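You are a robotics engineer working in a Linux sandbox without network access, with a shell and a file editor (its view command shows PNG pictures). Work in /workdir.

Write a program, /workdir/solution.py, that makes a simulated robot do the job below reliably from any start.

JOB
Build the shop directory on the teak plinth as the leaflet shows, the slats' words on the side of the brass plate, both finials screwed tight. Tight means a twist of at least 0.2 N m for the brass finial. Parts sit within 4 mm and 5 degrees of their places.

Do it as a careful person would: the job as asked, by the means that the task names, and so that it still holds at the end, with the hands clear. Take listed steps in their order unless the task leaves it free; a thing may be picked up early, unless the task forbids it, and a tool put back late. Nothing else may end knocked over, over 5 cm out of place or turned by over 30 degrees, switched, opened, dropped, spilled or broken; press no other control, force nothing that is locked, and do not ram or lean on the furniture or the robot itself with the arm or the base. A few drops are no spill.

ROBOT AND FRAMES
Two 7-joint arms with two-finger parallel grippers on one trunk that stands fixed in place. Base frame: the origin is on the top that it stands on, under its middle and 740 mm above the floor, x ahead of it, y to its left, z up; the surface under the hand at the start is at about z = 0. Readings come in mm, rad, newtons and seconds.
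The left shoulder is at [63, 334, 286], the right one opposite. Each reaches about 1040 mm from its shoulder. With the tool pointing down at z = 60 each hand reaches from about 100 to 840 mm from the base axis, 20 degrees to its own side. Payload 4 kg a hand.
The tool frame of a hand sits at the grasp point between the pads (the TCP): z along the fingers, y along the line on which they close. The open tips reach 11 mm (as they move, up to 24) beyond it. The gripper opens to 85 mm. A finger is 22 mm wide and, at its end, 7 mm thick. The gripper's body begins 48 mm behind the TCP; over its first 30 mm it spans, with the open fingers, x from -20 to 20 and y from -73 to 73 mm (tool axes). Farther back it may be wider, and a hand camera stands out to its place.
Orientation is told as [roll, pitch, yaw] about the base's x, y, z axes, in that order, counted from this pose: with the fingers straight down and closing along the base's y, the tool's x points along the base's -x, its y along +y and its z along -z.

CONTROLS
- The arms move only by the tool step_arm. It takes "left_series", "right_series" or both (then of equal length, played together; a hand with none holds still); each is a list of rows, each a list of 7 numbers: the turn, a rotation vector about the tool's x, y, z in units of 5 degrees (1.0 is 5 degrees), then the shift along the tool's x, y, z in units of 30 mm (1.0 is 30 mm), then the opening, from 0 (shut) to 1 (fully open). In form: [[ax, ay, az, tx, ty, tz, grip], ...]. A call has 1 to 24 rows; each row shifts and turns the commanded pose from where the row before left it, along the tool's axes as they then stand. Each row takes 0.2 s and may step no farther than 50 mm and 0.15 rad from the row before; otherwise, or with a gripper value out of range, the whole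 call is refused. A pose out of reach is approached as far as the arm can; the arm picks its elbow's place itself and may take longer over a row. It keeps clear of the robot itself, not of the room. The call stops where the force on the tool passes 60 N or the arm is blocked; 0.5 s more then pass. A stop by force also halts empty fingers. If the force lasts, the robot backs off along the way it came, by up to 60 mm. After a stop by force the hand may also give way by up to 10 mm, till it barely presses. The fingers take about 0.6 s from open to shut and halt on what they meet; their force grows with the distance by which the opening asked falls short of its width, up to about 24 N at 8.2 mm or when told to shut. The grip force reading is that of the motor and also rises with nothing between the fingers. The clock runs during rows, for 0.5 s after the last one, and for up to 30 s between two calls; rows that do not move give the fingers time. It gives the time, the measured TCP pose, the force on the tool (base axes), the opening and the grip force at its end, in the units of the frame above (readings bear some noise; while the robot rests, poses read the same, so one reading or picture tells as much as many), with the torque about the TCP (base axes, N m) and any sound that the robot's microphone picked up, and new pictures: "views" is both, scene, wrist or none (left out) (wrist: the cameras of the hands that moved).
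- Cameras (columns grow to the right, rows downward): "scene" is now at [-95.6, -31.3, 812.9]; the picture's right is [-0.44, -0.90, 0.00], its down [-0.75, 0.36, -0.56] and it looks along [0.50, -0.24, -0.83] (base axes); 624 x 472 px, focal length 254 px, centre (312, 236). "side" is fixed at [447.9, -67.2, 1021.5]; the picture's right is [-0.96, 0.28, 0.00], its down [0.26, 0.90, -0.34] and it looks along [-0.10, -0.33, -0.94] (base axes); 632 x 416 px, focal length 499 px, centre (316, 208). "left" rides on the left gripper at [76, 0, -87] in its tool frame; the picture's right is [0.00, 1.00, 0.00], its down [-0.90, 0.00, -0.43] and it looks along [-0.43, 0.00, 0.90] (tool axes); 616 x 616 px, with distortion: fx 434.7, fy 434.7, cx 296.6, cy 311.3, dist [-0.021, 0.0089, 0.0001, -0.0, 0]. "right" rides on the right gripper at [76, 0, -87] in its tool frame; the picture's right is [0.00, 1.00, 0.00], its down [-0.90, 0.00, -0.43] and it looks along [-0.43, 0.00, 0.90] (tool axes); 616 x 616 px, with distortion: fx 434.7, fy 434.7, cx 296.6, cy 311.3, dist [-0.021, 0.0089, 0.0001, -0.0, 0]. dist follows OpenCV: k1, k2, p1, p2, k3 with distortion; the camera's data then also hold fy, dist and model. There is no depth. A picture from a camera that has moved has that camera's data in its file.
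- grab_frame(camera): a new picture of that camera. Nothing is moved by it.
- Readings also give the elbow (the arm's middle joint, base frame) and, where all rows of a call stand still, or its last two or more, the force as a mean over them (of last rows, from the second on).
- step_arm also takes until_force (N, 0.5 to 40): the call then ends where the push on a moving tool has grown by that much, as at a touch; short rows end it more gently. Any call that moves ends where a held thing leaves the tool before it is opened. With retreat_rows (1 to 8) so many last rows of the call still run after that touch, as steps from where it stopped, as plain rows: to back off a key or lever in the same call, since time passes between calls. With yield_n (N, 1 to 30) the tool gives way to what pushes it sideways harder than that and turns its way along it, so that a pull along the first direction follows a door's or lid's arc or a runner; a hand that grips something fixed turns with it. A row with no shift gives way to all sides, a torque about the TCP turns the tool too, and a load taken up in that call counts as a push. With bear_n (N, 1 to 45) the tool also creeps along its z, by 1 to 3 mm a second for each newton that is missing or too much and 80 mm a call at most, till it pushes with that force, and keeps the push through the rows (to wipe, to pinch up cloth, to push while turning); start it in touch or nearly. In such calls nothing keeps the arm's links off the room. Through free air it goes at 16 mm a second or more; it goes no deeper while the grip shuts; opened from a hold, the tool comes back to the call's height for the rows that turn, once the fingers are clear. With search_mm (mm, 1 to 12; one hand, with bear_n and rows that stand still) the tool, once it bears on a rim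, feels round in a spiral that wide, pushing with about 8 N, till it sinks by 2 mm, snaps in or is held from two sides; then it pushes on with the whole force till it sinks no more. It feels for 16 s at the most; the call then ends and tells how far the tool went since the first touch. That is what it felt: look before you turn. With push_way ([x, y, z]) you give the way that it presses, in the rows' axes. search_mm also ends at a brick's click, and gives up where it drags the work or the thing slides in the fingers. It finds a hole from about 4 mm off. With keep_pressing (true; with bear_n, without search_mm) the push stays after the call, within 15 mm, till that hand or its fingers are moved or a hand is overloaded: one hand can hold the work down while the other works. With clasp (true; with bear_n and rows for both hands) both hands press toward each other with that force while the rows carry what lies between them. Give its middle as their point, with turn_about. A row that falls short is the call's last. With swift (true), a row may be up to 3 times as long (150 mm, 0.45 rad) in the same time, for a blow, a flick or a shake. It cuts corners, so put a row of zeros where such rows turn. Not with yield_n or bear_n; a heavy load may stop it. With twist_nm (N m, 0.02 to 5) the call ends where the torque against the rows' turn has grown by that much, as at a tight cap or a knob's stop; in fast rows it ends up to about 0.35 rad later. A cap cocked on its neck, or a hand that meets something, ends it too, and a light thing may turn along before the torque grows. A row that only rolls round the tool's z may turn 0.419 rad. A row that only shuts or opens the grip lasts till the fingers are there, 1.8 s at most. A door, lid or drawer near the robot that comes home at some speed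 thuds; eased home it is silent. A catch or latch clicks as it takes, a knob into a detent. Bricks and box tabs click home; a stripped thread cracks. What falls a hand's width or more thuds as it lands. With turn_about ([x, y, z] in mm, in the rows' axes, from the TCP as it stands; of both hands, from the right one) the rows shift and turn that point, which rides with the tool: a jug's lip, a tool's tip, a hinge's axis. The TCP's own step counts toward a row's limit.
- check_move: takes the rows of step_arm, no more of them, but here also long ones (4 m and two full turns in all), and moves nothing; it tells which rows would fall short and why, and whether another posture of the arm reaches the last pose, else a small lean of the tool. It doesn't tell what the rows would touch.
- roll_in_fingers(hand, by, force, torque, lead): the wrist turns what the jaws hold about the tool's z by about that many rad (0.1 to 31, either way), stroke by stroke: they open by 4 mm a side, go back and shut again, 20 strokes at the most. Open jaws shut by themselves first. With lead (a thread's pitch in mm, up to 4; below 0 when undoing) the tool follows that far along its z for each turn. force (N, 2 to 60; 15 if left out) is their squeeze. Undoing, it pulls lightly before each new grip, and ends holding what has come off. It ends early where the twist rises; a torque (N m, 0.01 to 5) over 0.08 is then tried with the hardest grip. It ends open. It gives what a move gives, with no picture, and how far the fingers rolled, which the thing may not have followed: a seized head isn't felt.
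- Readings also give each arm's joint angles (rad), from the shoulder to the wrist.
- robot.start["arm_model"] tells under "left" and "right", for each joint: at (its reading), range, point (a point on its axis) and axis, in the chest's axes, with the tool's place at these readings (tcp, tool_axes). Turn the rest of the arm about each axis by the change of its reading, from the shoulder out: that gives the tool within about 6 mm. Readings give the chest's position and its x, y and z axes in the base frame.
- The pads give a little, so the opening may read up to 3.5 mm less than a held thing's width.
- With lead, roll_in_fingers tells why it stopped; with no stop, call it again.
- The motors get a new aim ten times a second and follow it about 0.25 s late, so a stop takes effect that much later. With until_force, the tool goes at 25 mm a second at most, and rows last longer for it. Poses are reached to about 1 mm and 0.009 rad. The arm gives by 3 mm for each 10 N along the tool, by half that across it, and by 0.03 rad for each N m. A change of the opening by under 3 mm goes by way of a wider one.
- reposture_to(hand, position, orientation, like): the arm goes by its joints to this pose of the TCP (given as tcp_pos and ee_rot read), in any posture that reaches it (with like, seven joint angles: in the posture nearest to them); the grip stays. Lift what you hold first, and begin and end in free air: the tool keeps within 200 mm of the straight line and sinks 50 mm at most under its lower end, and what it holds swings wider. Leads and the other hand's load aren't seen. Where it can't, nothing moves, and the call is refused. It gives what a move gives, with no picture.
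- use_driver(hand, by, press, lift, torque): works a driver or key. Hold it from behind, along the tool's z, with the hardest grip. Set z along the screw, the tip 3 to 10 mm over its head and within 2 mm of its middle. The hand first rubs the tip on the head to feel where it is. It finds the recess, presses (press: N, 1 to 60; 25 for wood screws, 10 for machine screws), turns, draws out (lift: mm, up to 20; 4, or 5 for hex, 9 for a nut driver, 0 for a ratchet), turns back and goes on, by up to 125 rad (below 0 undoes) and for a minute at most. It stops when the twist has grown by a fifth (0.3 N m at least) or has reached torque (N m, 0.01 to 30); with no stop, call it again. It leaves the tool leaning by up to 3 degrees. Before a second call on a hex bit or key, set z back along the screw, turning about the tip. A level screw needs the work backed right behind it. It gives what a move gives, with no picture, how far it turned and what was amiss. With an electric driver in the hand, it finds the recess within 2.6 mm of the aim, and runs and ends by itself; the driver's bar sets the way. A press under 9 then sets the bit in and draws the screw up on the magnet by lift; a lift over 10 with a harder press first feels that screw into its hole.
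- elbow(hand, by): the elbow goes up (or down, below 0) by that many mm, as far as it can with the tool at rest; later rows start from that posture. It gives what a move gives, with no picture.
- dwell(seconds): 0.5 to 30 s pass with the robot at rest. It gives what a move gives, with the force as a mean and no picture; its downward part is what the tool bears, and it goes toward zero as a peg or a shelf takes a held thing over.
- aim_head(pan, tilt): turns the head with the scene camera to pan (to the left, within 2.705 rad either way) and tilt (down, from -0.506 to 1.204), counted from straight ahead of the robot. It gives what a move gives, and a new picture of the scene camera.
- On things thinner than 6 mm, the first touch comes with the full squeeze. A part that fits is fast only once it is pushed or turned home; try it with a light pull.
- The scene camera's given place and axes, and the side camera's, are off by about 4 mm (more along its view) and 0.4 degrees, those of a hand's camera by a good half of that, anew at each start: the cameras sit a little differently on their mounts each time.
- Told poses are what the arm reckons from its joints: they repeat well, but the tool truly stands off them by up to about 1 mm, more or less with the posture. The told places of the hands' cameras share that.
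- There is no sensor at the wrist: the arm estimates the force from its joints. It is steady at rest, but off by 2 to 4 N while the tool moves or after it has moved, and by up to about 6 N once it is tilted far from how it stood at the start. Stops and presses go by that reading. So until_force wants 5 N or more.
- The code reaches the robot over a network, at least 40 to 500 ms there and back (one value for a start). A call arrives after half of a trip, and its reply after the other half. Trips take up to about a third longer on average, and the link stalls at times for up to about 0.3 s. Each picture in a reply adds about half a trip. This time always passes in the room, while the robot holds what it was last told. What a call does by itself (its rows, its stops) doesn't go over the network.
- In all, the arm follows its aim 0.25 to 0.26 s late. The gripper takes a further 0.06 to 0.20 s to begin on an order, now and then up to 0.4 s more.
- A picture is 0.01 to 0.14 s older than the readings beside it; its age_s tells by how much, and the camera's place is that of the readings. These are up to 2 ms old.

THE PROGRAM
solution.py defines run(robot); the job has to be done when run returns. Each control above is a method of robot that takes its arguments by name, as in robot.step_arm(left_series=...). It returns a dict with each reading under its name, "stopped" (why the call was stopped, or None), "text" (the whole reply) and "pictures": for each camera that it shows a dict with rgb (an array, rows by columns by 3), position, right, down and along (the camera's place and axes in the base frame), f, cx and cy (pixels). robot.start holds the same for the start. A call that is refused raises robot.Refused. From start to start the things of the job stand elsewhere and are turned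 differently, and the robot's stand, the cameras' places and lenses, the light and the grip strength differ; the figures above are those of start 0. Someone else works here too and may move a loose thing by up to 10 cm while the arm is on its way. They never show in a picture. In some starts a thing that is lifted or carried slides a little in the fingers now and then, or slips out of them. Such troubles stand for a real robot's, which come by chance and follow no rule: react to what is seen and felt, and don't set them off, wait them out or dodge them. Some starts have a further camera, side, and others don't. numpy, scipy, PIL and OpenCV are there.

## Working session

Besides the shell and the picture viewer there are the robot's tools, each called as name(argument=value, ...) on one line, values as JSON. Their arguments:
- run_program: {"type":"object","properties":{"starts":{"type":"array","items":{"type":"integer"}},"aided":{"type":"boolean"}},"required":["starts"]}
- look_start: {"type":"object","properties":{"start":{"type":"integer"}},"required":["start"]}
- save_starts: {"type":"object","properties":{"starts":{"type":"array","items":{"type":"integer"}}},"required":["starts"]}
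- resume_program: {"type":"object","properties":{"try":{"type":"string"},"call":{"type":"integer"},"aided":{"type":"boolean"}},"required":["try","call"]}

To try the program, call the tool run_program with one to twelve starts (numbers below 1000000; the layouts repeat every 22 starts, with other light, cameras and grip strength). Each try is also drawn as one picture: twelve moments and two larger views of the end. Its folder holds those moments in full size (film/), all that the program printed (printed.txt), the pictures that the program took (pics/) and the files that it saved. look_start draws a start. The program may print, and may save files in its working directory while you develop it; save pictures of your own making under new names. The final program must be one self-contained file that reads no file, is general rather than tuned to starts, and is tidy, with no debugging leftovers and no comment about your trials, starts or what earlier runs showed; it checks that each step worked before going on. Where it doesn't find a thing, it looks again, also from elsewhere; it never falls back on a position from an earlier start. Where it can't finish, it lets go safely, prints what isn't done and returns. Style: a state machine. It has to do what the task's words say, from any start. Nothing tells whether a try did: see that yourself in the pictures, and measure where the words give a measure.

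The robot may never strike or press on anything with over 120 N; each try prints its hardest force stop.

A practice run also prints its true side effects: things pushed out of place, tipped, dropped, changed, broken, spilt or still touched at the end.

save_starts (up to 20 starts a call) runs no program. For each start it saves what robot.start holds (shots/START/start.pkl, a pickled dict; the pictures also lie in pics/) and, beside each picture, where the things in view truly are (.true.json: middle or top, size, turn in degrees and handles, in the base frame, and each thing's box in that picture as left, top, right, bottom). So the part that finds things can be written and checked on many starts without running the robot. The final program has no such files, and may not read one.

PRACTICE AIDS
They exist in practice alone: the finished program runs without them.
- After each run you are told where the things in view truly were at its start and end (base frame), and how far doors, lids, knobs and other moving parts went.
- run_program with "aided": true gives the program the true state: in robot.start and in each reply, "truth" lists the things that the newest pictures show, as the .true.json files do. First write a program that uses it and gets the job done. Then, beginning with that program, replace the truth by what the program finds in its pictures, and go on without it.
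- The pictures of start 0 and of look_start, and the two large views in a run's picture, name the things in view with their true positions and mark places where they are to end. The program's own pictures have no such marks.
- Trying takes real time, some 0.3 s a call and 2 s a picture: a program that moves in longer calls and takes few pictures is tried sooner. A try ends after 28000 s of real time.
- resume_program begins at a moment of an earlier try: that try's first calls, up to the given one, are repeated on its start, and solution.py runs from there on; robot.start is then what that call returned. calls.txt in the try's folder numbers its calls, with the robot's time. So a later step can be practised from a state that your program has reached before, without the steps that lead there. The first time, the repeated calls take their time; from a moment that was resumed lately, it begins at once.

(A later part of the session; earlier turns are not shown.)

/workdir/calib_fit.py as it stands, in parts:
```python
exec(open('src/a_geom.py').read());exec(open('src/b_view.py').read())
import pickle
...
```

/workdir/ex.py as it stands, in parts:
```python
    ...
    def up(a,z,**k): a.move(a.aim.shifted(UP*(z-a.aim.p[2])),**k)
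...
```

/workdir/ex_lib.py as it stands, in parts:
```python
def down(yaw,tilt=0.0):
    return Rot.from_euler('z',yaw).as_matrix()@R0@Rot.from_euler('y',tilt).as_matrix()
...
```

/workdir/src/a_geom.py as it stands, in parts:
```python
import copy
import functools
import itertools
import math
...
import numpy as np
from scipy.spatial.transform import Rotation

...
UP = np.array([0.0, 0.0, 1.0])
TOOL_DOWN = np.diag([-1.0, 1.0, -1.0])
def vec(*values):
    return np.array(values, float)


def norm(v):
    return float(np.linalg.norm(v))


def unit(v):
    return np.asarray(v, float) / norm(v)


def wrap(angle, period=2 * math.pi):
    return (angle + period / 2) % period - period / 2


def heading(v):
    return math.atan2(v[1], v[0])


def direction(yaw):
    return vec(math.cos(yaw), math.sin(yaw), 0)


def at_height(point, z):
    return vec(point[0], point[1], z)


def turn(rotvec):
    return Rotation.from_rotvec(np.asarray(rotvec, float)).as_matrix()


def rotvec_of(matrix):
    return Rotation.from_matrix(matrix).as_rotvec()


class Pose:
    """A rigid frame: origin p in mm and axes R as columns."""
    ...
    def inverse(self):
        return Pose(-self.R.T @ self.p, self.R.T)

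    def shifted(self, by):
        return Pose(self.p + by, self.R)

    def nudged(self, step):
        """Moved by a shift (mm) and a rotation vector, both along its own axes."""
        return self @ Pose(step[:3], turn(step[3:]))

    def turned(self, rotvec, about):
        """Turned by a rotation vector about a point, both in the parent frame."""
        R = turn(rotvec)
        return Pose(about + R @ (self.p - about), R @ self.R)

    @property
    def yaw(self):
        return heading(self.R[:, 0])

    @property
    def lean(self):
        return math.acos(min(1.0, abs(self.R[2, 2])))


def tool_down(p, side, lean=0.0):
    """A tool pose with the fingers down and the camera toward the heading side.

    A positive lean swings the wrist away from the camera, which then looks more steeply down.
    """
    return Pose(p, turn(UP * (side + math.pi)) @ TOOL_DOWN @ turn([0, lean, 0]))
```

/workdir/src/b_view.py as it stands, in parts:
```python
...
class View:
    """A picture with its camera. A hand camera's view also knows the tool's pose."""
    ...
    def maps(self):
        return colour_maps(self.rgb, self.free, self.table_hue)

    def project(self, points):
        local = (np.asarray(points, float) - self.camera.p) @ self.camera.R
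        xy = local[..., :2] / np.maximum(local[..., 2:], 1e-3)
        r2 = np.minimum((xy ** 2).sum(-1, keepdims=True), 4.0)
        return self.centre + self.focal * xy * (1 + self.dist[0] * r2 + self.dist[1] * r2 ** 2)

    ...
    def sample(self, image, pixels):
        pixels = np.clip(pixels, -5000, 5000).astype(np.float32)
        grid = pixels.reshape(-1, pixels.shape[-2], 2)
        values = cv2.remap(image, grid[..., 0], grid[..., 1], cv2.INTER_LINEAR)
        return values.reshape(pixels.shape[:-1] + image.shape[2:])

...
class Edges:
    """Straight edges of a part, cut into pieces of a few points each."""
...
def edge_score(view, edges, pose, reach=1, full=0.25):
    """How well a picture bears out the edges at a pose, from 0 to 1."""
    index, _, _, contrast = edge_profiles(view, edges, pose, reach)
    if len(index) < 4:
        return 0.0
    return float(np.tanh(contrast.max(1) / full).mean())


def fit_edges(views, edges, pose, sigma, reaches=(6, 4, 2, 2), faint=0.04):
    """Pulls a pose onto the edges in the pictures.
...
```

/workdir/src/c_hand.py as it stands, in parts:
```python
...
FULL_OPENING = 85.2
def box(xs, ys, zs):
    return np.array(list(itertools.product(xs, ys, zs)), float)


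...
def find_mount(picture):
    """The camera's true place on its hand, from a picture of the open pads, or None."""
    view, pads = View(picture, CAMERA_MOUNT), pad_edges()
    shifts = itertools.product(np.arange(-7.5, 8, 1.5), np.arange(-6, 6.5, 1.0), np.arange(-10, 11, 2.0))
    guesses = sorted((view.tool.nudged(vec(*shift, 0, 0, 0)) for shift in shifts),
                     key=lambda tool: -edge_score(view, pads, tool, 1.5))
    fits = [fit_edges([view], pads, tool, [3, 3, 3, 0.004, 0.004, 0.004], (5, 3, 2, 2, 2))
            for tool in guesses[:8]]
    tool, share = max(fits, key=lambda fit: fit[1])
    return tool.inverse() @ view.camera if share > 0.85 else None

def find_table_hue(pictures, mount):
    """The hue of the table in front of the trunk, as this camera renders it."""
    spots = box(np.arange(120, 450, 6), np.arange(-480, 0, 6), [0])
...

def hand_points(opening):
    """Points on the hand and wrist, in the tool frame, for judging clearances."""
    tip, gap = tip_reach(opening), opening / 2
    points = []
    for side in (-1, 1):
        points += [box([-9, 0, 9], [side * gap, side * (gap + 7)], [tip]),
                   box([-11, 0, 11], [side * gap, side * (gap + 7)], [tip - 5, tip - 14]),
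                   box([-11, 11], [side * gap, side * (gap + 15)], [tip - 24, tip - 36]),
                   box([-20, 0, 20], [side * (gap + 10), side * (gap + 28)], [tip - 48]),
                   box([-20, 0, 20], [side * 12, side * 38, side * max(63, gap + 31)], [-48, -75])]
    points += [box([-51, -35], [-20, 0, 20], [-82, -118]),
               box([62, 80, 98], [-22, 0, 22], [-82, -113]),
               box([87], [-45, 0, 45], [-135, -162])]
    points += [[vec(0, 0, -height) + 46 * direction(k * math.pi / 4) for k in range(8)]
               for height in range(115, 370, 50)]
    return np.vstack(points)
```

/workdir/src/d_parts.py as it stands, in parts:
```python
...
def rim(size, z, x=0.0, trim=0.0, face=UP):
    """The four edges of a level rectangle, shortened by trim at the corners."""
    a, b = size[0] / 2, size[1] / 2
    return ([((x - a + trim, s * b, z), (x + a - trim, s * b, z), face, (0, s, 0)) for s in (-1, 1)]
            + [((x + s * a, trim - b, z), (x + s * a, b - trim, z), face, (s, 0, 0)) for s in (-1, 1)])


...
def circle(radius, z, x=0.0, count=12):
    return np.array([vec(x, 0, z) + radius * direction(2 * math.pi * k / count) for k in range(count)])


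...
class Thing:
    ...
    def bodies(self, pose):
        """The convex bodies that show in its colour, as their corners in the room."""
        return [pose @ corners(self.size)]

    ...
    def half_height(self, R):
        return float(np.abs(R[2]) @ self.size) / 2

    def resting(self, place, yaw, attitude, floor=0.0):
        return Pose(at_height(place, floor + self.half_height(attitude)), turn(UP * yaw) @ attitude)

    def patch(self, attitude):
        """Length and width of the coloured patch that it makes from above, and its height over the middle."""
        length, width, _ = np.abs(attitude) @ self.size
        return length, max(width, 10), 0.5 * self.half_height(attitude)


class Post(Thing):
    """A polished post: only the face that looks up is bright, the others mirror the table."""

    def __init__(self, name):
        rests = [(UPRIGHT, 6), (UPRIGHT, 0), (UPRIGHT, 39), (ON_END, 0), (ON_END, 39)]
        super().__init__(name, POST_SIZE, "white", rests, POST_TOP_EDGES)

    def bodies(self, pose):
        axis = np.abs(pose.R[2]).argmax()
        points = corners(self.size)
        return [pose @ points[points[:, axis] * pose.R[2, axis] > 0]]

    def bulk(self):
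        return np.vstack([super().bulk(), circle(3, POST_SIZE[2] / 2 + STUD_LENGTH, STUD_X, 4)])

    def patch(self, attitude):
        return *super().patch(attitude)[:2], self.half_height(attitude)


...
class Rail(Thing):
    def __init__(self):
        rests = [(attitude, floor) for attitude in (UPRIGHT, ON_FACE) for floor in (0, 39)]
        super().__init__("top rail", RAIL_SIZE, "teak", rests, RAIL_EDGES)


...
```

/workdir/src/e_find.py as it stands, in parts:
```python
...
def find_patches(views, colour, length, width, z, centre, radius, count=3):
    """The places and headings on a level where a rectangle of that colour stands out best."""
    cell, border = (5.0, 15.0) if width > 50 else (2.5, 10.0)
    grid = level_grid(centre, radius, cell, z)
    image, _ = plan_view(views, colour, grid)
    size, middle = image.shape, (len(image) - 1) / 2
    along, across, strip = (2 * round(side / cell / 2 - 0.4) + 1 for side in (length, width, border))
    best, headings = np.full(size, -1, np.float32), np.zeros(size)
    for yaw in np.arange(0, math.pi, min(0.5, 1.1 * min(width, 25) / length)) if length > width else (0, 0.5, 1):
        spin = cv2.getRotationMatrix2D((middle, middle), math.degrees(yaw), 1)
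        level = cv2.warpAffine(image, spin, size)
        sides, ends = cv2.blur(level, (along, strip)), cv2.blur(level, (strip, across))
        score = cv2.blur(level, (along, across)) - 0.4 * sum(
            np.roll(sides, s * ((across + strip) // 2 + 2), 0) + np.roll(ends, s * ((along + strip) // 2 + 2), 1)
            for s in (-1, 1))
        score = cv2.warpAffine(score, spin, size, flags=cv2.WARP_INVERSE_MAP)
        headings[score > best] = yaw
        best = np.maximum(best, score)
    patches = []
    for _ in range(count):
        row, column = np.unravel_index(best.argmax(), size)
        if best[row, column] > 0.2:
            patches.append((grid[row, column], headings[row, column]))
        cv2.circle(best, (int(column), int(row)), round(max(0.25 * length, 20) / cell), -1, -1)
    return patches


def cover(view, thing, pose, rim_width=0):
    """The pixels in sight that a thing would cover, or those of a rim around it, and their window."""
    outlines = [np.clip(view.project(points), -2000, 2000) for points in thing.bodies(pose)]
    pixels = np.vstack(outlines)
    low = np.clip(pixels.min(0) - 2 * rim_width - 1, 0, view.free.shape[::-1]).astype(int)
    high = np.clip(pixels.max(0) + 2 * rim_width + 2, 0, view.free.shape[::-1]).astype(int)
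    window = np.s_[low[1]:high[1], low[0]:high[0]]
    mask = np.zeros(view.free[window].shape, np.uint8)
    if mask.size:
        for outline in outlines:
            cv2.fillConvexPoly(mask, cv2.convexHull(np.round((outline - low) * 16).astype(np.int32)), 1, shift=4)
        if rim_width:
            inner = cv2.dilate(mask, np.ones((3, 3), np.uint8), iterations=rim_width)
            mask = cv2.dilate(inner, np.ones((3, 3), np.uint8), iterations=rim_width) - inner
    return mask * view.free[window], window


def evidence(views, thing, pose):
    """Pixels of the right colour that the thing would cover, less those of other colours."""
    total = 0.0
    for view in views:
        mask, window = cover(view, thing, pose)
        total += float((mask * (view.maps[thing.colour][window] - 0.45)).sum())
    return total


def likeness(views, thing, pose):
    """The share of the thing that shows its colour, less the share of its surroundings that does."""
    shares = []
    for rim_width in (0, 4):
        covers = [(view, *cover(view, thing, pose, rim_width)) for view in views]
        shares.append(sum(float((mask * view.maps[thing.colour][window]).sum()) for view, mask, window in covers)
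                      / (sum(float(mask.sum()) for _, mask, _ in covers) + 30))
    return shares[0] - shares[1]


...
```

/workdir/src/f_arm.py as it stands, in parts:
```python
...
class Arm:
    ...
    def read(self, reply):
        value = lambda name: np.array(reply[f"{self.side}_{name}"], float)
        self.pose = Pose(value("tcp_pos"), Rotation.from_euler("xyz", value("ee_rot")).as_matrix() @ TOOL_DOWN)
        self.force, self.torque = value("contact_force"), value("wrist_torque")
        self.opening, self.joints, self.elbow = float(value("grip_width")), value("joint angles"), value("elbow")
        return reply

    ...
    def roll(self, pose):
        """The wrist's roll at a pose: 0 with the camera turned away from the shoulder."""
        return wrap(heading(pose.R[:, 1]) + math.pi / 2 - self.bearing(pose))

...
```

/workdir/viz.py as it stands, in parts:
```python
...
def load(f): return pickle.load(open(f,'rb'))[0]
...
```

View /workdir/tmp/m.png

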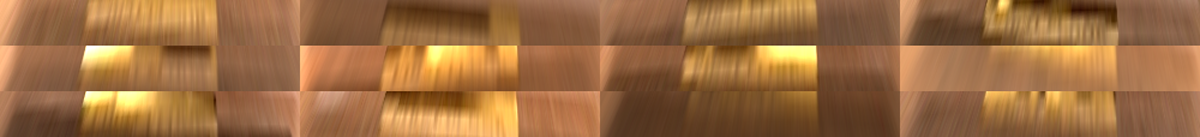

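```bash
cd /workdir; mkdir -p old; cp -r src old/src_ctx2; rm src/d_parts.py src/e_find.py src/f_arm.py
python - <<'E'
import re
s=open('src/a_geom.py').read()
s=s.replace("import copy\nimport functools","import copy\nimport enum\nimport functools")
s=s.replace("from scipy.spatial.transform import Rotation","from scipy.ndimage import maximum_filter1d\nfrom scipy.spatial.transform import Rotation")
s=s.replace('''def turn(rotvec):
    return Rotation.from_rotvec(np.asarray(rotvec, float)).as_matrix()
''','''def angle_between(a, b):
    return math.acos(max(-1.0, min(1.0, float(np.dot(a, b)) / (norm(a) * norm(b)))))


def turn(rotvec):
    return cv2.Rodrigues(np.array(rotvec, float))[0]


def turn_onto(a, b):
    """The smallest turn that lays the direction a along b."""
    axis = np.cross(a, b)
    if norm(axis) < 1e-6:
        axis = np.cross(a, np.roll(a, 1) * [1, 2, 3])
    return turn(unit(axis) * angle_between(a, b))
''')
s=s.replace('''    @property
    def yaw(self):''','''    def toward(self, other, share):
        return Pose(self.p + share * (other.p - self.p), turn(share * rotvec_of(other.R @ self.R.T)) @ self.R)

    def backed(self, by):
        """Drawn back along its own z."""
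        return self.shifted(-by * self.R[:, 2])

    def angle_to(self, other):
        return math.acos(max(-1.0, min(1.0, (np.sum(self.R * other.R) - 1) / 2)))

    @property
    def top(self):
        """The one of its six axis directions that points most nearly up."""
        axis = np.abs(self.R[2]).argmax()
        return np.eye(3)[axis] * np.sign(self.R[2, axis])

    @property
    def tilt(self):
        return angle_between(self.R @ self.top, UP)

    def levelled(self):
        return Pose(self.p, turn_onto(self.R @ self.top, UP) @ self.R)

    @property
    def yaw(self):''')
s=s.replace('''        return math.acos(min(1.0, abs(self.R[2, 2])))''','''        """For a tool: how far its fingers point from straight down."""
        return angle_between(self.R[:, 2], -UP)''')
open('src/a_geom.py','w').write(s)
s=open('src/c_hand.py').read()
s=s.replace("else None\n\ndef find_table_hue","else None\n\n\ndef find_table_hue")
s=s.replace("def hand_points(opening):","@functools.lru_cache(maxsize=None)\ndef hand_points(opening):")
open('src/c_hand.py','w').write(s.rstrip('\n')+'\n')
E
cat > src/d_find.py <<'E'


# ---------------------------------------------------------------- finding things by their colour


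def level_grid(centre, radius, cell, z):
    steps = np.arange(-round(radius / cell), round(radius / cell) + 1) * cell
    return np.stack(np.meshgrid(centre[0] + steps, centre[1] + steps, [z]), -1)[:, :, 0]


def plan_view(views, colour, grid):
    """A colour's mean over the views at each point of the grid."""
    total, count = np.zeros((2, *grid.shape[:-1]), np.float32)
    for view in views:
        value, shown = view.read(colour, grid)
        total += value * shown
        count += shown
    return total / np.maximum(count, 1)


def find_patches(views, colour, length, width, z, centre, radius, allowed, count=3):
    """The places and headings on a level where a rectangle of that colour stands out best."""
    cell, border = (5.0, 15.0) if width > 50 else (2.5, 10.0)
    grid = level_grid(centre, radius + length / 2 + border, cell, z)
    image = plan_view(views, colour, grid)
    size, middle = image.shape, (len(image) - 1) / 2
    along, across, strip = (2 * round(side / cell / 2 - 0.4) + 1 for side in (length, width, border))
    best, headings = np.full(size, -1, np.float32), np.zeros(size)
    for yaw in np.arange(0, math.pi, min(0.5, 1.1 * min(width, 25) / length)) if length > width else (0, 0.5, 1):
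        spin = cv2.getRotationMatrix2D((middle, middle), math.degrees(yaw), 1)
        level = cv2.warpAffine(image, spin, size)
        sides, ends = cv2.blur(level, (along, strip)), cv2.blur(level, (strip, across))
        score = cv2.blur(level, (along, across)) - 0.4 * sum(
            np.roll(sides, s * ((across + strip) // 2 + 2), 0) + np.roll(ends, s * ((along + strip) // 2 + 2), 1)
            for s in (-1, 1))
        score = cv2.warpAffine(score, spin, size, flags=cv2.WARP_INVERSE_MAP)
        headings[score > best] = yaw
        best = np.maximum(best, score)
    best[~allowed(grid) | (np.linalg.norm((grid - centre)[..., :2], axis=2) > radius)] = -1
    patches = []
    for _ in range(count):
        row, column = np.unravel_index(best.argmax(), size)
        if best[row, column] > 0.12:
            patches.append((grid[row, column], headings[row, column]))
        cv2.circle(best, (int(column), int(row)), round(max(0.2 * length, 20) / cell), -1, -1)
    return patches


def cover(view, thing, pose, rim_width=0):
    """The pixels in sight that a thing would cover, or those of a rim around it, and their window."""
    outlines = [np.clip(view.project(points), -2000, 2000) for points in thing.bodies(pose)]
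    pixels = np.vstack(outlines)
    low = np.clip(pixels.min(0) - 2 * rim_width - 1, 0, view.free.shape[::-1]).astype(int)
    high = np.clip(pixels.max(0) + 2 * rim_width + 2, 0, view.free.shape[::-1]).astype(int)
    window = np.s_[low[1]:high[1], low[0]:high[0]]
    mask = np.zeros(view.free[window].shape, np.uint8)
    if mask.size:
        for outline in outlines:
            cv2.fillConvexPoly(mask, cv2.convexHull(np.round((outline - low) * 16).astype(np.int32)), 1, shift=4)
        if rim_width:
            inner = cv2.dilate(mask, np.ones((3, 3), np.uint8), iterations=rim_width)
            mask = cv2.dilate(inner, np.ones((3, 3), np.uint8), iterations=rim_width) - inner
    return mask * view.free[window], window


def evidence(views, thing, pose):
    """Pixels of the right colour that the thing would cover, less those of other colours."""
    total = 0.0
    for view in views:
        mask, window = cover(view, thing, pose)
        total += float((mask * (view.maps[thing.colour][window] - 0.4)).sum())
    return total


def likeness(views, thing, pose):
    """The share of the thing that shows its colour, less the share of its surroundings that does."""
    shares = []
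    for rim_width in (0, 4):
        covers = [(view, *cover(view, thing, pose, rim_width)) for view in views]
        shares.append(sum(float((mask * view.maps[thing.colour][window]).sum()) for view, mask, window in covers)
                      / (sum(float(mask.sum()) for _, mask, _ in covers) + 30))
    return shares[0] - shares[1]


def climb(merit, pose, steps, rounds=7):
    """Shifts and turns a pose, by shrinking steps along the room's axes, to where its merit is highest."""
    moves = np.diag(np.array(steps, float))[np.flatnonzero(steps)]
    best, chance = merit(pose), np.random.default_rng(0)
    for scale in np.geomspace(1, 0.06, rounds):
        mixed = np.linalg.qr(chance.normal(size=(len(moves),) * 2))[0] @ moves
        for move in np.vstack([moves, mixed]) * scale:
            for sign in (1, -1):
                start = best
                for _ in range(6):
                    trial = pose.turned(sign * move[3:], pose.p).shifted(sign * move[:3])
                    score = merit(trial)
                    if score <= best:
                        break
                    pose, best = trial, score
                if best > start:
                    break
    return pose, best


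def candidates(views, thing, centre, radius, room):
    """The poses in which the thing might be resting, the likeliest first."""
    relief, found = room.relief(without=[thing]), []
    for attitude, floor in thing.rests:
        length, width, lift = thing.patch(attitude)
        z = floor + thing.half_height(attitude) + lift
        allowed = lambda grid: room.could_rest(relief, grid, floor)
        for place, yaw in find_patches(views, thing.colour, length, width, z, centre, radius, allowed):
            pose, _ = climb(functools.partial(evidence, views, thing), thing.resting(place, yaw, attitude, floor),
                            (5, 5, 0, 0, 0, 8 / max(length, 20)), 3)
            if not room.taken(thing, pose):
                found.append((likeness(views, thing, pose), pose))
    return [pose for score, pose in sorted(found, key=lambda entry: -entry[0]) if score > 0.12]
E
cat > src/f_room.py <<'E'


# ---------------------------------------------------------------- the map of the table

MAP_CORNER, MAP_SIZE = vec(-450, -1150), vec(1500, 1700)
COARSE, FINE = 10.0, 2.5
UNSEEN, WALL = 290.0, 2000.0
FEET = [vec(0, 0, 0), vec(60, 330, 0), vec(60, -330, 0)]


def cells(points, cell):
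    """The row and the column of the map's cell under each point."""
    index = np.clip(((points[..., :2] - MAP_CORNER) / cell).astype(int), 0, (MAP_SIZE / cell - 1).astype(int))
    return index[..., 1], index[..., 0]


def footprint(points, cell):
    """Which cells of the map lie under the convex hull of the points."""
    mask = np.zeros((MAP_SIZE / cell).astype(int)[::-1], np.uint8)
    return cv2.fillConvexPoly(mask, cv2.convexHull(np.stack(cells(points, cell)[::-1], 1).astype(np.int32)), 1) > 0


def grown(image, margin, cell):
    side = 2 * round(margin / cell) + 1
    return cv2.dilate(image.astype(np.float32), cv2.getStructuringElement(cv2.MORPH_ELLIPSE, (side, side)))


class Relief:
    """The height of what stands at each place."""

    def __init__(self, heights):
        self.layers = {0: heights}

    def at(self, points, margin=0):
        if margin not in self.layers:
            self.layers[margin] = grown(self.layers[0], margin, FINE)
        return self.layers[margin][cells(points, FINE)]

    def gap(self, points, margin):
        """How far the points stay above all that is within a margin of them."""
        return float((points[:, 2] - self.at(points, margin)).min())

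    def hand_gap(self, tool, opening):
        """The same for a hand at work, whose fingers may come closer to things than the rest of it."""
        points = hand_points(round(opening))
        fingers, points = points[:, 2] > -30, tool @ points
        return min(self.gap(points[fingers], 2.5), self.gap(points[~fingers], 12.5) - 5)

    def in_sight(self, point, eye):
        return self.gap(point + np.linspace(0.15, 1, 40)[:, None] * (eye - point), 5) > 0


class Room:
    """The known things, and a bound on the height of all else, from wherever the bare table showed."""

    def __init__(self, things):
        self.things = things
        xs, ys = (np.arange(COARSE / 2, size, COARSE) + corner for size, corner in zip(MAP_SIZE, MAP_CORNER))
        self.grid = np.stack(np.meshgrid(xs, ys, [0]), -1)[:, :, 0]
        self.bound = np.full(self.grid.shape[:2], UNSEEN, np.float32)
        self.feet = np.min([np.linalg.norm(self.grid - foot, axis=2) for foot in FEET], 0) < 75
        self.explained = np.zeros_like(self.feet)
        self.table = self.air = np.ones_like(self.feet)

    def absorb(self, view):
        bare = (cv2.blur(view.maps["bare"] * view.free, (7, 7)) > 0.75).astype(np.float32)
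        for z in np.arange(0, UNSEEN, 12):
            seen = view.sample(bare, view.project(self.grid + UP * z)) > 0.5
            self.bound[seen] = np.minimum(self.bound[seen], z)

    def outline_table(self):
        """Takes the table to end where its bare top does, and a wall to rise there, except by the right arm."""
        bare = cv2.morphologyEx((self.bound == 0).astype(np.uint8), cv2.MORPH_OPEN, np.ones((3, 3), np.uint8))
        _, labels = cv2.connectedComponents(grown(bare, 30, COARSE).astype(np.uint8))
        top = np.vstack([self.grid[(labels == np.bincount(labels[bare > 0]).argmax()) & (bare > 0)], FEET])
        self.table = footprint(top, COARSE)
        self.air = footprint(np.vstack([top, FEET[1] + circle(80, 0), FEET[2] + circle(490, 0, count=24)]), COARSE)

    def explain(self, thing):
        """From now on the thing's own shape stands for whatever hid the table around it."""
        self.explained |= grown(footprint(thing.pose @ thing.bulk, COARSE), 30, COARSE) > 0

    def relief(self, without=(), unknown=True):
        hidden = self.table & ~self.explained & ~(grown(self.feet, 60, COARSE) > 0) & unknown
        coarse = np.where(self.air, self.bound * hidden, WALL).astype(np.float32)
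        heights = cv2.resize(coarse, None, fx=COARSE / FINE, fy=COARSE / FINE, interpolation=cv2.INTER_NEAREST)
        for thing in self.things:
            if thing.pose is not None and thing not in without:
                points = thing.pose @ thing.bulk
                under = footprint(points, FINE)
                heights[under] = np.maximum(heights[under], points[:, 2].max())
        return Relief(heights)

    def could_rest(self, relief, places, floor):
        """Where a thing could have its middle when its underside is at that height."""
        open_top = (self.table & ~self.feet & ((self.bound < 200) | self.explained))[cells(places, COARSE)]
        return open_top & (relief.at(places, 5) >= floor - 3)

    def taken(self, thing, pose):
        """Whether another thing of the same colour is known to be there."""
        return any(other is not thing and other.pose is not None and other.colour == thing.colour
                   and other.contains(pose.p) for other in self.things)

    def open_spots(self, relief):
        """Places on the free table, each with its distance from the nearest thing or edge."""
        free = self.table & ~self.feet & (relief.at(self.grid, 5) == 0)
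        space = cv2.distanceTransform(free.astype(np.uint8), cv2.DIST_L2, 5)[::3, ::3] * COARSE
        return list(zip(self.grid[::3, ::3][space >= 30], space[space >= 30]))
E
```

```text
(no output)
```

```bash
cd /workdir; python - <<'E'
s=open('src/d_find.py').read()
s=s.replace('''def climb(merit, pose, steps, rounds=7):
    """Shifts and turns a pose, by shrinking steps along the room's axes, to where its merit is highest."""
    moves = np.diag(np.array(steps, float))[np.flatnonzero(steps)]
''','''def climb(merit, pose, moves, rounds=7):
    """Shifts and turns a pose, by shrinking moves in the room's axes, to where its merit is highest."""
''')
s=s.replace('''            pose, _ = climb(functools.partial(evidence, views, thing), thing.resting(place, yaw, attitude, floor),
                            (5, 5, 0, 0, 0, 8 / max(length, 20)), 3)
''','''            pose = thing.resting(place, yaw, attitude, floor)
            pose, _ = climb(functools.partial(evidence, views, thing), pose, thing.moves(pose), 3)
''')
open('src/d_find.py','w').write(s)
E
cat > src/e_parts.py <<'E'


# ---------------------------------------------------------------- the parts
# A part's frame has its origin in the middle of its body, with z up and x along its length when it is in place.
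# The brass plate and the words face -y. A post's groove faces +x.

SLAT_ORDER = ("blue", "yellow", "green", "white", "red", "black")
PLINTH_SIZE = vec(250, 110, 39)
POST_SIZE = vec(22, 22, 188)
SLAT_SIZE = vec(150, 6, 26)
RAIL_SIZE = vec(200, 28, 14)
FINIAL_SIZE = vec(26.8, 26.8, 24)
RACK_SIZE = vec(110, 250, 17)
HOLDER_SIZE = vec(150, 70, 32)
SOCKET_X, SOCKET_WIDTH, SOCKET_DEPTH = 79.0, 22.7, 30.6
GROOVE_FLOOR, GROOVE_MOUTH = 3.6, 10.0
STUD_X, STUD_LENGTH = -3.0, 23.0
HOLE_X, HOLE_RADIUS = 82.0, 3.6
DECK = PLINTH_SIZE[2] / 2
FRAME_TOP = DECK + POST_SIZE[2] - SOCKET_DEPTH

UPRIGHT = np.eye(3)
ON_FACE = turn([-math.pi / 2, 0, 0])
ON_END = turn([0, math.pi / 2, 0])
UPSIDE_DOWN = turn([math.pi, 0, 0])
HALF_TURN = turn([0, 0, math.pi])
QUARTER_TURNS = [turn(UP * k * math.pi / 2) for k in range(4)]


def corners(size):
    return box(*[(-side / 2, side / 2) for side in size])


def rim(size, z, x=0.0, trim=0.0, face=UP):
    """The four edges of a level rectangle, shortened by trim at the corners."""
    a, b = size[0] / 2, size[1] / 2
    return ([((x - a + trim, s * b, z), (x + a - trim, s * b, z), face, (0, s, 0)) for s in (-1, 1)]
            + [((x + s * a, trim - b, z), (x + s * a, b - trim, z), face, (s, 0, 0)) for s in (-1, 1)])


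def face_rim(size, normal, trim=0.0):
    """The four edges of one face of a box."""
    R = np.round(turn_onto(UP, normal))
    turned = np.abs(R.T) @ size
    return [[R @ np.array(item, float) for item in edge] for edge in rim(turned, turned[2] / 2, trim=trim)]


def uprights(size):
    return [(corner, corner * [1, 1, -1], np.sign(corner) * [1, 0, 0], np.sign(corner) * [0, 1, 0])
            for corner in corners(size)[::2]]


def circle(radius, z, x=0.0, count=12):
    return np.array([vec(x, 0, z) + radius * direction(2 * math.pi * k / count) for k in range(count)])


def ring(radius, z, x=0.0, count=12):
    points = circle(radius, z, x, count)
    return [(a, b, UP, unit((a + b) / 2 - vec(x, 0, z))) for a, b in zip(points, np.roll(points, 1, 0))]


def post_top():
    half, mouth = POST_SIZE[0] / 2, GROOVE_MOUTH / 2
    outline = [(half, -mouth), (half, -half), (-half, -half), (-half, half), (half, half), (half, mouth),
               (GROOVE_FLOOR, mouth), (GROOVE_FLOOR, -mouth), (half, -mouth)]
    return [((*a, POST_SIZE[2] / 2), (*b, POST_SIZE[2] / 2), UP) for a, b in zip(outline, outline[1:])]


SOCKET_EDGES = Edges([edge for x in (-SOCKET_X, SOCKET_X) for edge in rim([SOCKET_WIDTH] * 2, DECK, x, trim=1)],
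                     4, dark=-1)
PLINTH_OUTLINE = Edges(rim(PLINTH_SIZE, DECK, trim=7), 12)
POST_TOP_EDGES = Edges(post_top(), 3)
HOLE_EDGES = Edges([edge for x in (-HOLE_X, HOLE_X) for edge in ring(HOLE_RADIUS, RAIL_SIZE[2] / 2, x, 8)])


def mean_colour(views, colour, points):
    values, shown = np.concatenate([view.read(colour, points) for view in views], 1)
    return float((values * shown).sum() / max(shown.sum(), 1))


class Thing:
    """A box-like thing on the table: what it looks like, and where it is believed to be."""

    rests = [(UPRIGHT, 0)]
    twins = [UPRIGHT, HALF_TURN]

    def __init__(self, name, size, colour):
        """rests lists the ways it can lie, as attitude and floor; twins the turns that leave its looks alike."""
        self.name, self.size, self.colour = name, size, colour
        self.bulk = box(*[np.linspace(-side / 2, side / 2, 2 + int(side / 12)) for side in size])
        self.pose = None

    def contains(self, point):
        return bool(np.all(np.abs(self.pose.inverse() @ point) < self.size / 2 + 3))

    def half_height(self, R):
        return float(-(self.bulk @ R[2]).min())

    def resting(self, place, yaw, attitude, floor=0.0):
        return Pose(at_height(place, floor + self.half_height(attitude)), turn(UP * yaw) @ attitude)

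    def bodies(self, pose):
        """The convex bodies that show in its colour, as their corners in the room."""
        return [pose @ corners(self.size)]

    def patch(self, attitude):
        """Length and width of the coloured patch that it makes from above, and its height over the middle."""
        length, width, _ = np.abs(attitude) @ self.size
        return length, max(width, 10), 0.5 * self.half_height(attitude)

    def edges(self, pose):
        return Edges(face_rim(self.size, pose.top, trim=0.1 * self.size.min()), 7)

    def freedoms(self, pose, lift=0.0, lean=0.0):
        """How far to shift and turn it about its own axes for like effect; lift and lean weigh the unlevel ones."""
        vertical = pose.top != 0
        levers = np.maximum(np.roll(self.size, 1), np.roll(self.size, 2))
        return np.r_[np.where(vertical, lift, 1.0), np.where(vertical, 1.0, lean) * 2 / levers]

    def moves(self, pose, lift=0.0, lean=0.0):
        steps = 4 * self.freedoms(pose, lift, lean)
        return (np.kron(np.eye(2), pose.R.T) * steps[:, None])[steps > 0]

    def refine(self, views, pose):
        """The pose that fits pictures from several sides best, starting from a rough one."""
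        merit = functools.partial(evidence, views, self)
        level, level_merit = climb(merit, pose.levelled(), self.moves(pose.levelled(), 1))
        leaning, leaning_merit = climb(merit, level, self.moves(level, 1, 1))
        if leaning.tilt > 0.1 and leaning_merit > level_merit + 0.1 * abs(level_merit):
            return climb(merit, leaning, self.moves(leaning, 1, 1))[0]
        return self.grounded(views, self.polish(views, level, 1.0))

    def grounded(self, views, pose):
        floor = pose.p[2] - self.half_height(pose.R)
        return self.polish(views, pose.shifted(-UP * floor)) if floor < 3.5 else pose

    def polish(self, views, pose, lift=0.0):
        """A level pose that is nearly right, drawn onto the edges in the pictures."""
        return fit_edges(views, self.edges(pose), pose, 2 * self.freedoms(pose, lift), (8, 5, 3, 2, 2))[0]

    def shows(self, views, pose):
        """Whether the pictures bear out that it lies so."""
        return likeness(views, self, pose) > 0.25

    def adopt(self, pose, hint=None):
        """Believes in that one of the poses which look alike that is nearest to the last."""
        hint = hint or self.pose or pose
        self.pose = min((Pose(pose.p, pose.R @ twin) for twin in self.twins), key=hint.angle_to)


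class Plinth(Thing):
    def __init__(self):
        super().__init__("plinth", PLINTH_SIZE, "teak")

    def edges(self, pose):
        return PLINTH_OUTLINE + SOCKET_EDGES

    def refine(self, views, pose):
        return self.polish(views, climb(functools.partial(evidence, views, self), pose, self.moves(pose))[0])

    def plate_share(self, views, side):
        """How much brass the middle of a long side shows, beyond what its ends do."""
        views = [view for view in views if side * (self.pose.inverse() @ view.camera.p)[1] > PLINTH_SIZE[1] / 2 + 20]
        if not views:
            return 0.0
        middle, ends = (self.pose @ box(xs, [side * PLINTH_SIZE[1] / 2], range(-6, 7, 2))
                        for xs in (range(-48, 49, 2), [*range(-110, -70, 2), *range(70, 110, 2)]))
        return max(mean_colour(views, colour, middle) - mean_colour(views, colour, ends)
                   for colour in ("brass", "yellow"))


class Part(Thing):
    """A thing to be fitted: its home in the plinth's frame, and the grasps in its own frame that fit it."""

    halfway_ups = []

    def __init__(self, name, size, colour, home):
        super().__init__(name, size, colour)
        self.home = home
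        self.fitted = False

    def homes(self):
        return [self.home]

    def guises(self, pose):
        """Poses that are as good as this one."""
        return [pose]

    def width(self, grasp):
        return float(self.size[np.abs(grasp.R[:, 1]).argmax()])


class Post(Part):
    """A polished post: only the face that looks up is bright, the others mirror the table."""

    rests = [(UPRIGHT, 6), (ON_END, 0), (ON_END, 30)]
    twins = [UPRIGHT]
    grasps = [tool_down((0, 0, 80), side * math.pi / 2, lean)
              for sides in ((-1, 1), (0, 2)) for lean in (0, 0.13, 0.26) for side in sides]
    held_edges = (POST_TOP_EDGES + Edges(uprights(POST_SIZE), 12)
                  + Edges(rim(POST_SIZE, -POST_SIZE[2] / 2, trim=1, face=-UP), 3, dark=1))

    def __init__(self, name, side):
        home = Pose((side * SOCKET_X, 0, FRAME_TOP - POST_SIZE[2] / 2), HALF_TURN if side > 0 else UPRIGHT)
        super().__init__(name, POST_SIZE, "white", home)
        self.bulk = np.vstack([self.bulk, circle(3, POST_SIZE[2] / 2 + STUD_LENGTH, STUD_X, 4)])

    def half_height(self, R):
        return float(np.abs(R[2]) @ self.size) / 2

    def bodies(self, pose):
        points = corners(self.size)
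        return [pose @ points[points @ pose.top > 0]]

    def patch(self, attitude):
        return *super().patch(attitude)[:2], self.half_height(attitude)

    def edges(self, pose):
        return POST_TOP_EDGES if pose.top[2] else super().edges(pose)

    def refine(self, views, pose):
        if not pose.top[2]:
            lying = super().refine(views, pose)
            return max((Pose(lying.p, lying.R @ flip) for flip in (UPRIGHT, UPSIDE_DOWN)),
                       key=lambda guess: self.stud_shows(views, guess))
        pose = climb(functools.partial(evidence, views, self), pose, self.moves(pose, 1))[0]
        fits = [self.polish(views, pose.nudged(vec(0, 0, 0, 0, 0, yaw)), 1.0)
                for yaw in np.arange(0, 2 * math.pi, math.pi / 6)]
        return max(fits, key=lambda fit: self.groove_shows(views, fit))

    def stud_shows(self, views, pose):
        stud = pose @ box(range(-5, 6), range(-5, 6), POST_SIZE[2] / 2 + np.arange(8, 20, 2))
        return mean_colour(views, "grey", stud) - mean_colour(views, "bare", stud)

    def groove_shows(self, views, pose):
        notch = pose @ box(np.arange(5.5, 10), np.arange(-3, 4), [POST_SIZE[2] / 2])
        return np.mean([edge_score(view, POST_TOP_EDGES, pose) for view in views]) - 0.3 * mean_colour(
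            views, "white", notch)


class Slat(Part):
    rests = [(UPRIGHT, 8), (UPRIGHT, 39), (ON_FACE, 0), (ON_FACE, 34)]
    twins = [UPRIGHT, HALF_TURN, UPSIDE_DOWN, HALF_TURN @ UPSIDE_DOWN]
    grasps = [tool_down((36, 0, 23), 0), tool_down((-36, 0, 23), math.pi)]
    halfway_ups = [turn([-0.42, 0, 0]) @ -UP]
    held_edges = Edges(face_rim(SLAT_SIZE, UP), 3) + Edges(uprights(SLAT_SIZE), 4) + Edges(
        [((x, -3, -13), (x, 3, -13), (x / 75, 0, 0)) for x in (-75, 75)], 3)

    def __init__(self, colour):
        home = Pose((0, 0, DECK + SLAT_SIZE[2] * (SLAT_ORDER.index(colour) + 0.5)))
        super().__init__(colour + " slat", SLAT_SIZE, colour, home)
        self.read = False


class Rail(Part):
    rests = [(UPRIGHT, 0), (ON_FACE, 0), (UPRIGHT, 39)]
    twins = [UPRIGHT]
    grasps = [tool_down((0, 0, 19), side) for side in (0, math.pi)]
    halfway_ups = [vec(0, y, z) for y in (-0.79, 0.79) for z in (-0.61, 0.61)]
    held_edges = Edges(face_rim(RAIL_SIZE, UP, trim=4), 8) + HOLE_EDGES

    def __init__(self):
        super().__init__("top rail", RAIL_SIZE, "teak", Pose((0, 0, FRAME_TOP + RAIL_SIZE[2] / 2)))

    def homes(self):
        return [self.home, Pose(self.home.p, HALF_TURN)]

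    def edges(self, pose):
        return self.held_edges if pose.top[2] > 0 else super().edges(pose)

    def adopt(self, pose, hint=None):
        self.pose = Pose(pose.p, pose.R @ UPSIDE_DOWN) if pose.R[2, 2] < 0 else pose


class Finial(Part):
    HEAD = np.vstack([circle(13.5, -6), circle(13.5, 7), circle(7, 10.8), [[0, 0, 12]]])
    NECK = np.vstack([circle(8, -12), circle(8, -6)])
    SPINS = [turn(UP * k * math.pi / 6) for k in range(12)]

    rests = [(UPRIGHT, 0), (UPRIGHT, 39)]
    twins = [UPRIGHT]
    grasps = [tool_down((0, 0, 14.5), k * math.pi / 6) for k in range(12)]
    halfway_ups = [sign * axis for axis in np.eye(3)[:2] for sign in (-1, 1)]

    def __init__(self, name, side):
        home = Pose((side * HOLE_X, 0, FRAME_TOP + RAIL_SIZE[2] + FINIAL_SIZE[2] / 2))
        super().__init__(name, FINIAL_SIZE, "brass", home)
        self.bulk = np.vstack([self.HEAD, self.NECK])

    def homes(self):
        return [Pose(self.home.p, spin) for spin in self.SPINS]

    def guises(self, pose):
        return [Pose(pose.p, pose.R @ spin) for spin in self.SPINS[:3]] if pose.top[2] else [pose]

    def bodies(self, pose):
        return [pose @ self.HEAD, pose @ self.NECK]

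    def patch(self, attitude):
        return 22, 22, 0

    def refine(self, views, pose):
        return self.grounded(views, self.polish(views, Pose(pose.p), 1.0))

    def polish(self, views, pose, lift=0.0):
        return climb(functools.partial(evidence, views, self), pose, self.moves(pose, lift))[0]
E
cat > src/g_arm.py <<'E'


# ---------------------------------------------------------------- the arms

UPPER_ARM, FOREARM, TOOL_LENGTH = 420.8, 314.4, 309.5
CRUISE_GAP = 28.0


class Trouble(Exception):
    """A step did not go as it should."""


def waypoints(poses, stride, twist):
    """The poses of the rows that lead through the given ones, easing in and out and slowing at corners."""
    marks, knots = [0.0], [poses[0]]
    for before, here, after in zip(poses, poses[1:], [*poses[2:], poses[-1]]):
        come, go = here.p - before.p, after.p - here.p
        corner = angle_between(come, go) if min(norm(come), norm(go)) > 0.5 else 0.0
        marks.append(marks[-1] + max(norm(come) / stride, before.angle_to(here) / twist) + 1e-6)
        marks.append(marks[-1] + corner * (corner > 0.5) + 1e-6)
        knots += [here, here]
    count = math.ceil(marks[-1])
    speeds = np.ones(count) if count < 3 else vec(0.33, 0.67, *np.ones(count - 2), 0.67, 0.33)
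    places = np.interp(np.cumsum(speeds) / speeds.sum() * marks[-1], marks, range(len(marks)))
    return [knots[int(place)].toward(knots[math.ceil(place)], place % 1) for place in places]


class Arm:
    """One arm: where it is, where it was last told to be (aim), and what it holds."""

    def __init__(self, robot, side):
        self.robot, self.side = robot, side
        self.shoulder = np.array(robot.start["arm_model"][side]["point"][1]) + robot.start["chest position"]
        self.mount = self.table_hue = None
        self.grip = 1.0
        self.load = self.held = self.held_opening = None
        self.read(robot.start)
        self.aim = self.pose

    def read(self, reply):
        def value(name):
            return np.array(reply[f"{self.side}_{name}"], float)

        self.pose = Pose(value("tcp_pos"), Rotation.from_euler("xyz", value("ee_rot")).as_matrix() @ TOOL_DOWN)
        self.opening, self.joints = float(value("grip_width")), value("joint angles")
        if self.load:
            self.load.pose = self.pose @ self.held
            if self.opening < 0.4 * self.held_opening or "left the tool" in (reply["stopped"] or ""):
                lost, self.load, self.aim = self.load, None, self.pose
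                raise Trouble(f"the {lost.name} slipped out of the fingers")
        return reply["stopped"]

    def wrist(self, pose):
        return pose.backed(TOOL_LENGTH).p

    def bearing(self, pose):
        return heading(self.wrist(pose) - self.shoulder)

    def roll(self, pose):
        """The wrist's roll at a pose: 0 with the camera turned away from the shoulder."""
        return wrap(heading(pose.R[:, 1]) + math.pi / 2 - self.bearing(pose))

    def reaches(self, pose, spare=0.0):
        """Whether the joints allow a pose with the elbow up; spare (0 to 1) asks for some room to spare."""
        x, y, z = self.wrist(pose) - self.shoulder
        span = math.hypot(x, y, z)
        if not 250 + 15 * spare < span < 731 - 20 * spare or math.hypot(x, y) < 90:
            return False
        drop = math.acos((span ** 2 + FOREARM ** 2 - UPPER_ARM ** 2) / (2 * span * FOREARM)) - math.asin(z / span)
        forearm = math.cos(drop) * direction(math.atan2(y, x)) - math.sin(drop) * UP
        return angle_between(forearm, pose.R[:, 2]) < 2.0 and abs(self.roll(pose)) < 2.85 - 0.25 * spare

    def swing(self, start, goal, count):
        """Poses on a way round the shoulder, with the hand turning the way that its last joint allows."""
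        yaw = wrap(self.bearing(goal) - self.bearing(start)) + self.roll(goal) - self.roll(start)
        rest = rotvec_of(turn(-UP * yaw) @ goal.R @ start.R.T)
        first, last = self.wrist(start) - self.shoulder, self.wrist(goal) - self.shoulder
        sweep = wrap(heading(last) - heading(first))
        poses = []
        for t in np.linspace(0, 1, count):
            radius = (1 - t) * norm(first[:2]) + t * norm(last[:2])
            tool = Pose(self.shoulder + radius * direction(heading(first) + t * sweep),
                        turn(UP * yaw * t) @ turn(t * rest) @ start.R).backed(-TOOL_LENGTH)
            poses.append(Pose(at_height(tool.p, (1 - t) * start.p[2] + t * goal.p[2]), tool.R))
        return poses

    def route(self, goal, relief):
        """A way to the goal that rises once, just enough to clear all things, or None."""
        points = hand_points(round(self.opening))
        if self.load:
            points = np.vstack([points, self.held @ self.load.bulk])
        poses = self.swing(self.aim, goal, 41)
        lifts = maximum_filter1d([max(0.0, CRUISE_GAP - relief.gap(pose @ points, 17.5)) for pose in poses], 3)
        needs = lifts + [pose.p[2] for pose in poses]
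        levels = np.minimum(np.maximum.accumulate(needs), np.maximum.accumulate(needs[::-1])[::-1])
        poses = [Pose(at_height(pose.p, z), pose.R) for pose, z in zip(poses, levels)]
        return [self.aim, *poses, goal] if levels.max() < 560 else None

    def rows(self, poses):
        steps = [a.inverse() @ b for a, b in zip([self.aim, *poses], poses)]
        return [[*map(float, rotvec_of(step.R) / math.radians(5)), *map(float, step.p / 30), self.grip]
                for step in steps]

    def allows(self, poses):
        """Whether the arm can go through the poses, by its own judgement."""
        try:
            reply = self.robot.check_move(**{f"{self.side}_series": self.rows(poses)})
        except self.robot.Refused:
            return False
        return "would fall short" not in reply["text"]

    def allows_tour(self, *stations):
        """The same for swings from station to station, each a list of poses that it goes straight through."""
        poses = [self.aim]
        for station in stations:
            poses += self.swing(poses[-1], station[0], 5)[1:] + station[1:]
        return self.allows(poses[1:])

    def follow(self, poses, settle=0, **options):
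        """Goes through the poses, rests for settle rows, and returns why it was stopped, or None."""
        rows = self.rows(poses) + [[0.0] * 6 + [self.grip]] * settle
        for first in range(0, len(rows), 24):
            stopped = self.read(self.robot.step_arm(**{f"{self.side}_series": rows[first:first + 24]}, **options))
            if stopped:
                self.aim = self.pose
                return stopped
        self.aim = poses[-1] if poses else self.aim
        return None

    def push(self, goal, force=None, stride=4.0):
        """A slow straight move that may end in touch with something. Returns how far it fell short along the way."""
        start = self.aim
        self.follow(waypoints([start, goal], stride, 0.03), 1, **({"until_force": force} if force else {}))
        return float((goal.p - self.pose.p) @ unit(goal.p - start.p))

    def move(self, *poses, stride=25.0, **options):
        """A move through free air."""
        stopped = self.follow(waypoints([self.aim, *poses], stride, 0.12), 1, **options)
        miss = self.aim.inverse() @ self.pose
        if stopped or norm(miss.p) > 1.5 or miss.angle_to(Pose()) > 0.02:
            self.aim = self.pose
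        if stopped or norm(miss.p) > 12 or miss.angle_to(Pose()) > 0.1:
            raise Trouble(f"the {self.side} arm did not get where it should ({stopped or 'it fell short'})")

    def set_opening(self, width):
        grip = float(np.clip(width / FULL_OPENING, 0, 1))
        if grip != self.grip or abs(width - self.opening) > 3:
            self.grip = grip
            self.follow([], 1)

    def close_on(self, part, grasp):
        """Shuts the fingers and checks that they hold something as wide as the part."""
        self.set_opening(0)
        if not max(1.5, part.width(grasp) - 4.5) < self.opening < part.width(grasp) + 3:
            self.set_opening(self.opening + 14)
            raise Trouble(f"the fingers did not get hold of the {part.name}")
        self.load, self.held, self.held_opening = part, grasp.inverse(), self.opening

    def let_go(self, spare=14.0):
        self.load = None
        self.set_opening(self.opening + spare)

    def carrying(self, pose):
        """The tool's pose that brings the load to a pose."""
        return pose @ self.held.inverse()

    def picture(self):
        return self.robot.grab_frame(camera=self.side)["pictures"][self.side]

    def calibrate(self, pictures):
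        """Learns the camera's place and colours from pictures taken over the table with the hand open."""
        self.mount = next(filter(None, map(find_mount, pictures)), None)
        if self.mount is None:
            raise Trouble(f"the {self.side} camera does not show its fingers clearly")
        self.table_hue = find_table_hue(pictures, self.mount)

    def look(self, picture=None):
        return View(picture or self.picture(), self.mount, self.opening, self.table_hue)
E
```

```text
(no output)
```

```bash
cd /workdir; for r in 013_start5 013_start7 013_start2; do echo $r; grep -h "^top" runs/$r/log.txt | awk '$NF>0.6' | cut -c1-60 | tr '\n' ';' | sed 's/top//g; s/rv\[[^]]*\]//g; s/  */ /g'; echo; done; grep -h "^tops\|touch\|roll" runs/014_start5/log.txt | cut -c1-200
```

```text
013_start5
 [ 78.79 0.6 157.81] 0.84375; [ 78.6 0.83 157.58] 0.968; [ 78.75 0.67 157.41] 0.838; [ 78.75 0.94 157.19] 0.966666; [ 78.52 0.74 156.99] 0.967741935; [ 78.68 0.69 156.85] 0.96875;
013_start7
 [ 78.26 0.72 157.9 ] 0.931; [ 78.4 0.8 157.86] 0.937; [ 78.38 0.59 157.74] 0.931; [ 78.37 0.41 157.68] 0.933; [ 78.04 0.59 157.6 ] 0.933; [ 78.54 0.62 157.55] 0.928;
013_start2
 [ 78.41 0.78 157.95] 0.933; [ 78.71 0.75 157.93] 0.935; [ 78.75 0.92 157.97] 0.967; [ 78.76 0.77 157.91] 1.0; [ 78.7 0.69 157.88] 0.90625;
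tops [-79.26   0.72 158.04] rv[ 0.    0.   -0.04] 0.96875
tops [ 78.29   0.25 157.9 ] rv[  0.     0.   179.86] 1.0
   58 touch stopped in row 6 (right hand): the force on the tool changed by as much as was asked; the commanded pose now lies on the row's line, as far along as the tool got [ 339.8 -315.5  243.5] sho
   TEXT 59 fingers rolled: 15.708
   59 roll [ 341.5 -314.2  241.5] short [0. 0. 0.] F [-1.   0.6  1.1] T [-0.09 -0.19 -0.14] w 39.5
   TEXT 60 fingers rolled: 15.708
   60 roll [ 343.7 -312.4  239.5] short [0. 0. 0.] F [-1.   1.1  0.5] T [-0.32 -0.2  -0.14] w 39.1
   TEXT 61 fingers rolled: 6.51
   61 roll [ 342.2 -313.   238.7] short [0. 0. 0.] F [-0.3  0.4  0.2] T [-0.05 -0.02 -0.14] w 39.1
   79 touch stopped in row 6 (right hand): the force on the tool changed by as much as was asked; the commanded pose now lies on the row's line, as far along as the tool got [ 421.9 -457.7  244.3] sho
   TEXT 80 fingers rolled: 4.52
   80 roll [ 422.8 -457.2  244.1] short [0. 0. 0.] F [0.3 1.9 1. ] T [-0.2   0.09  0.01] w 12.7
   TEXT 81 fingers rolled: 0.0
   81 roll [ 422.8 -457.2  244.2] short [0. 0. 0.] F [0.1 1.3 1.3] T [-0.06 -0.03 -0.01] w 0.0
   TEXT 82 fingers rolled: 0.0
   82 roll [ 422.8 -457.2  244.2] short [0. 0. 0.] F [0.1 1.5 1.7] T [-0.1   0.   -0.02] w 0.0
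   TEXT 83 fingers rolled: 0.0
   83 roll [ 422.8 -457.2  244.2] short [0. 0. 0.] F [0.  1.4 1.4] T [-0.1  -0.04 -0.03] w 0.0
   TEXT 84 fingers rolled: 0.0
   84 roll [ 422.8 -457.2  244.2] short [0. 0. 0.] F [0.  1.  1.5] T [-0.07 -0.02 -0.03] w 0.0
```

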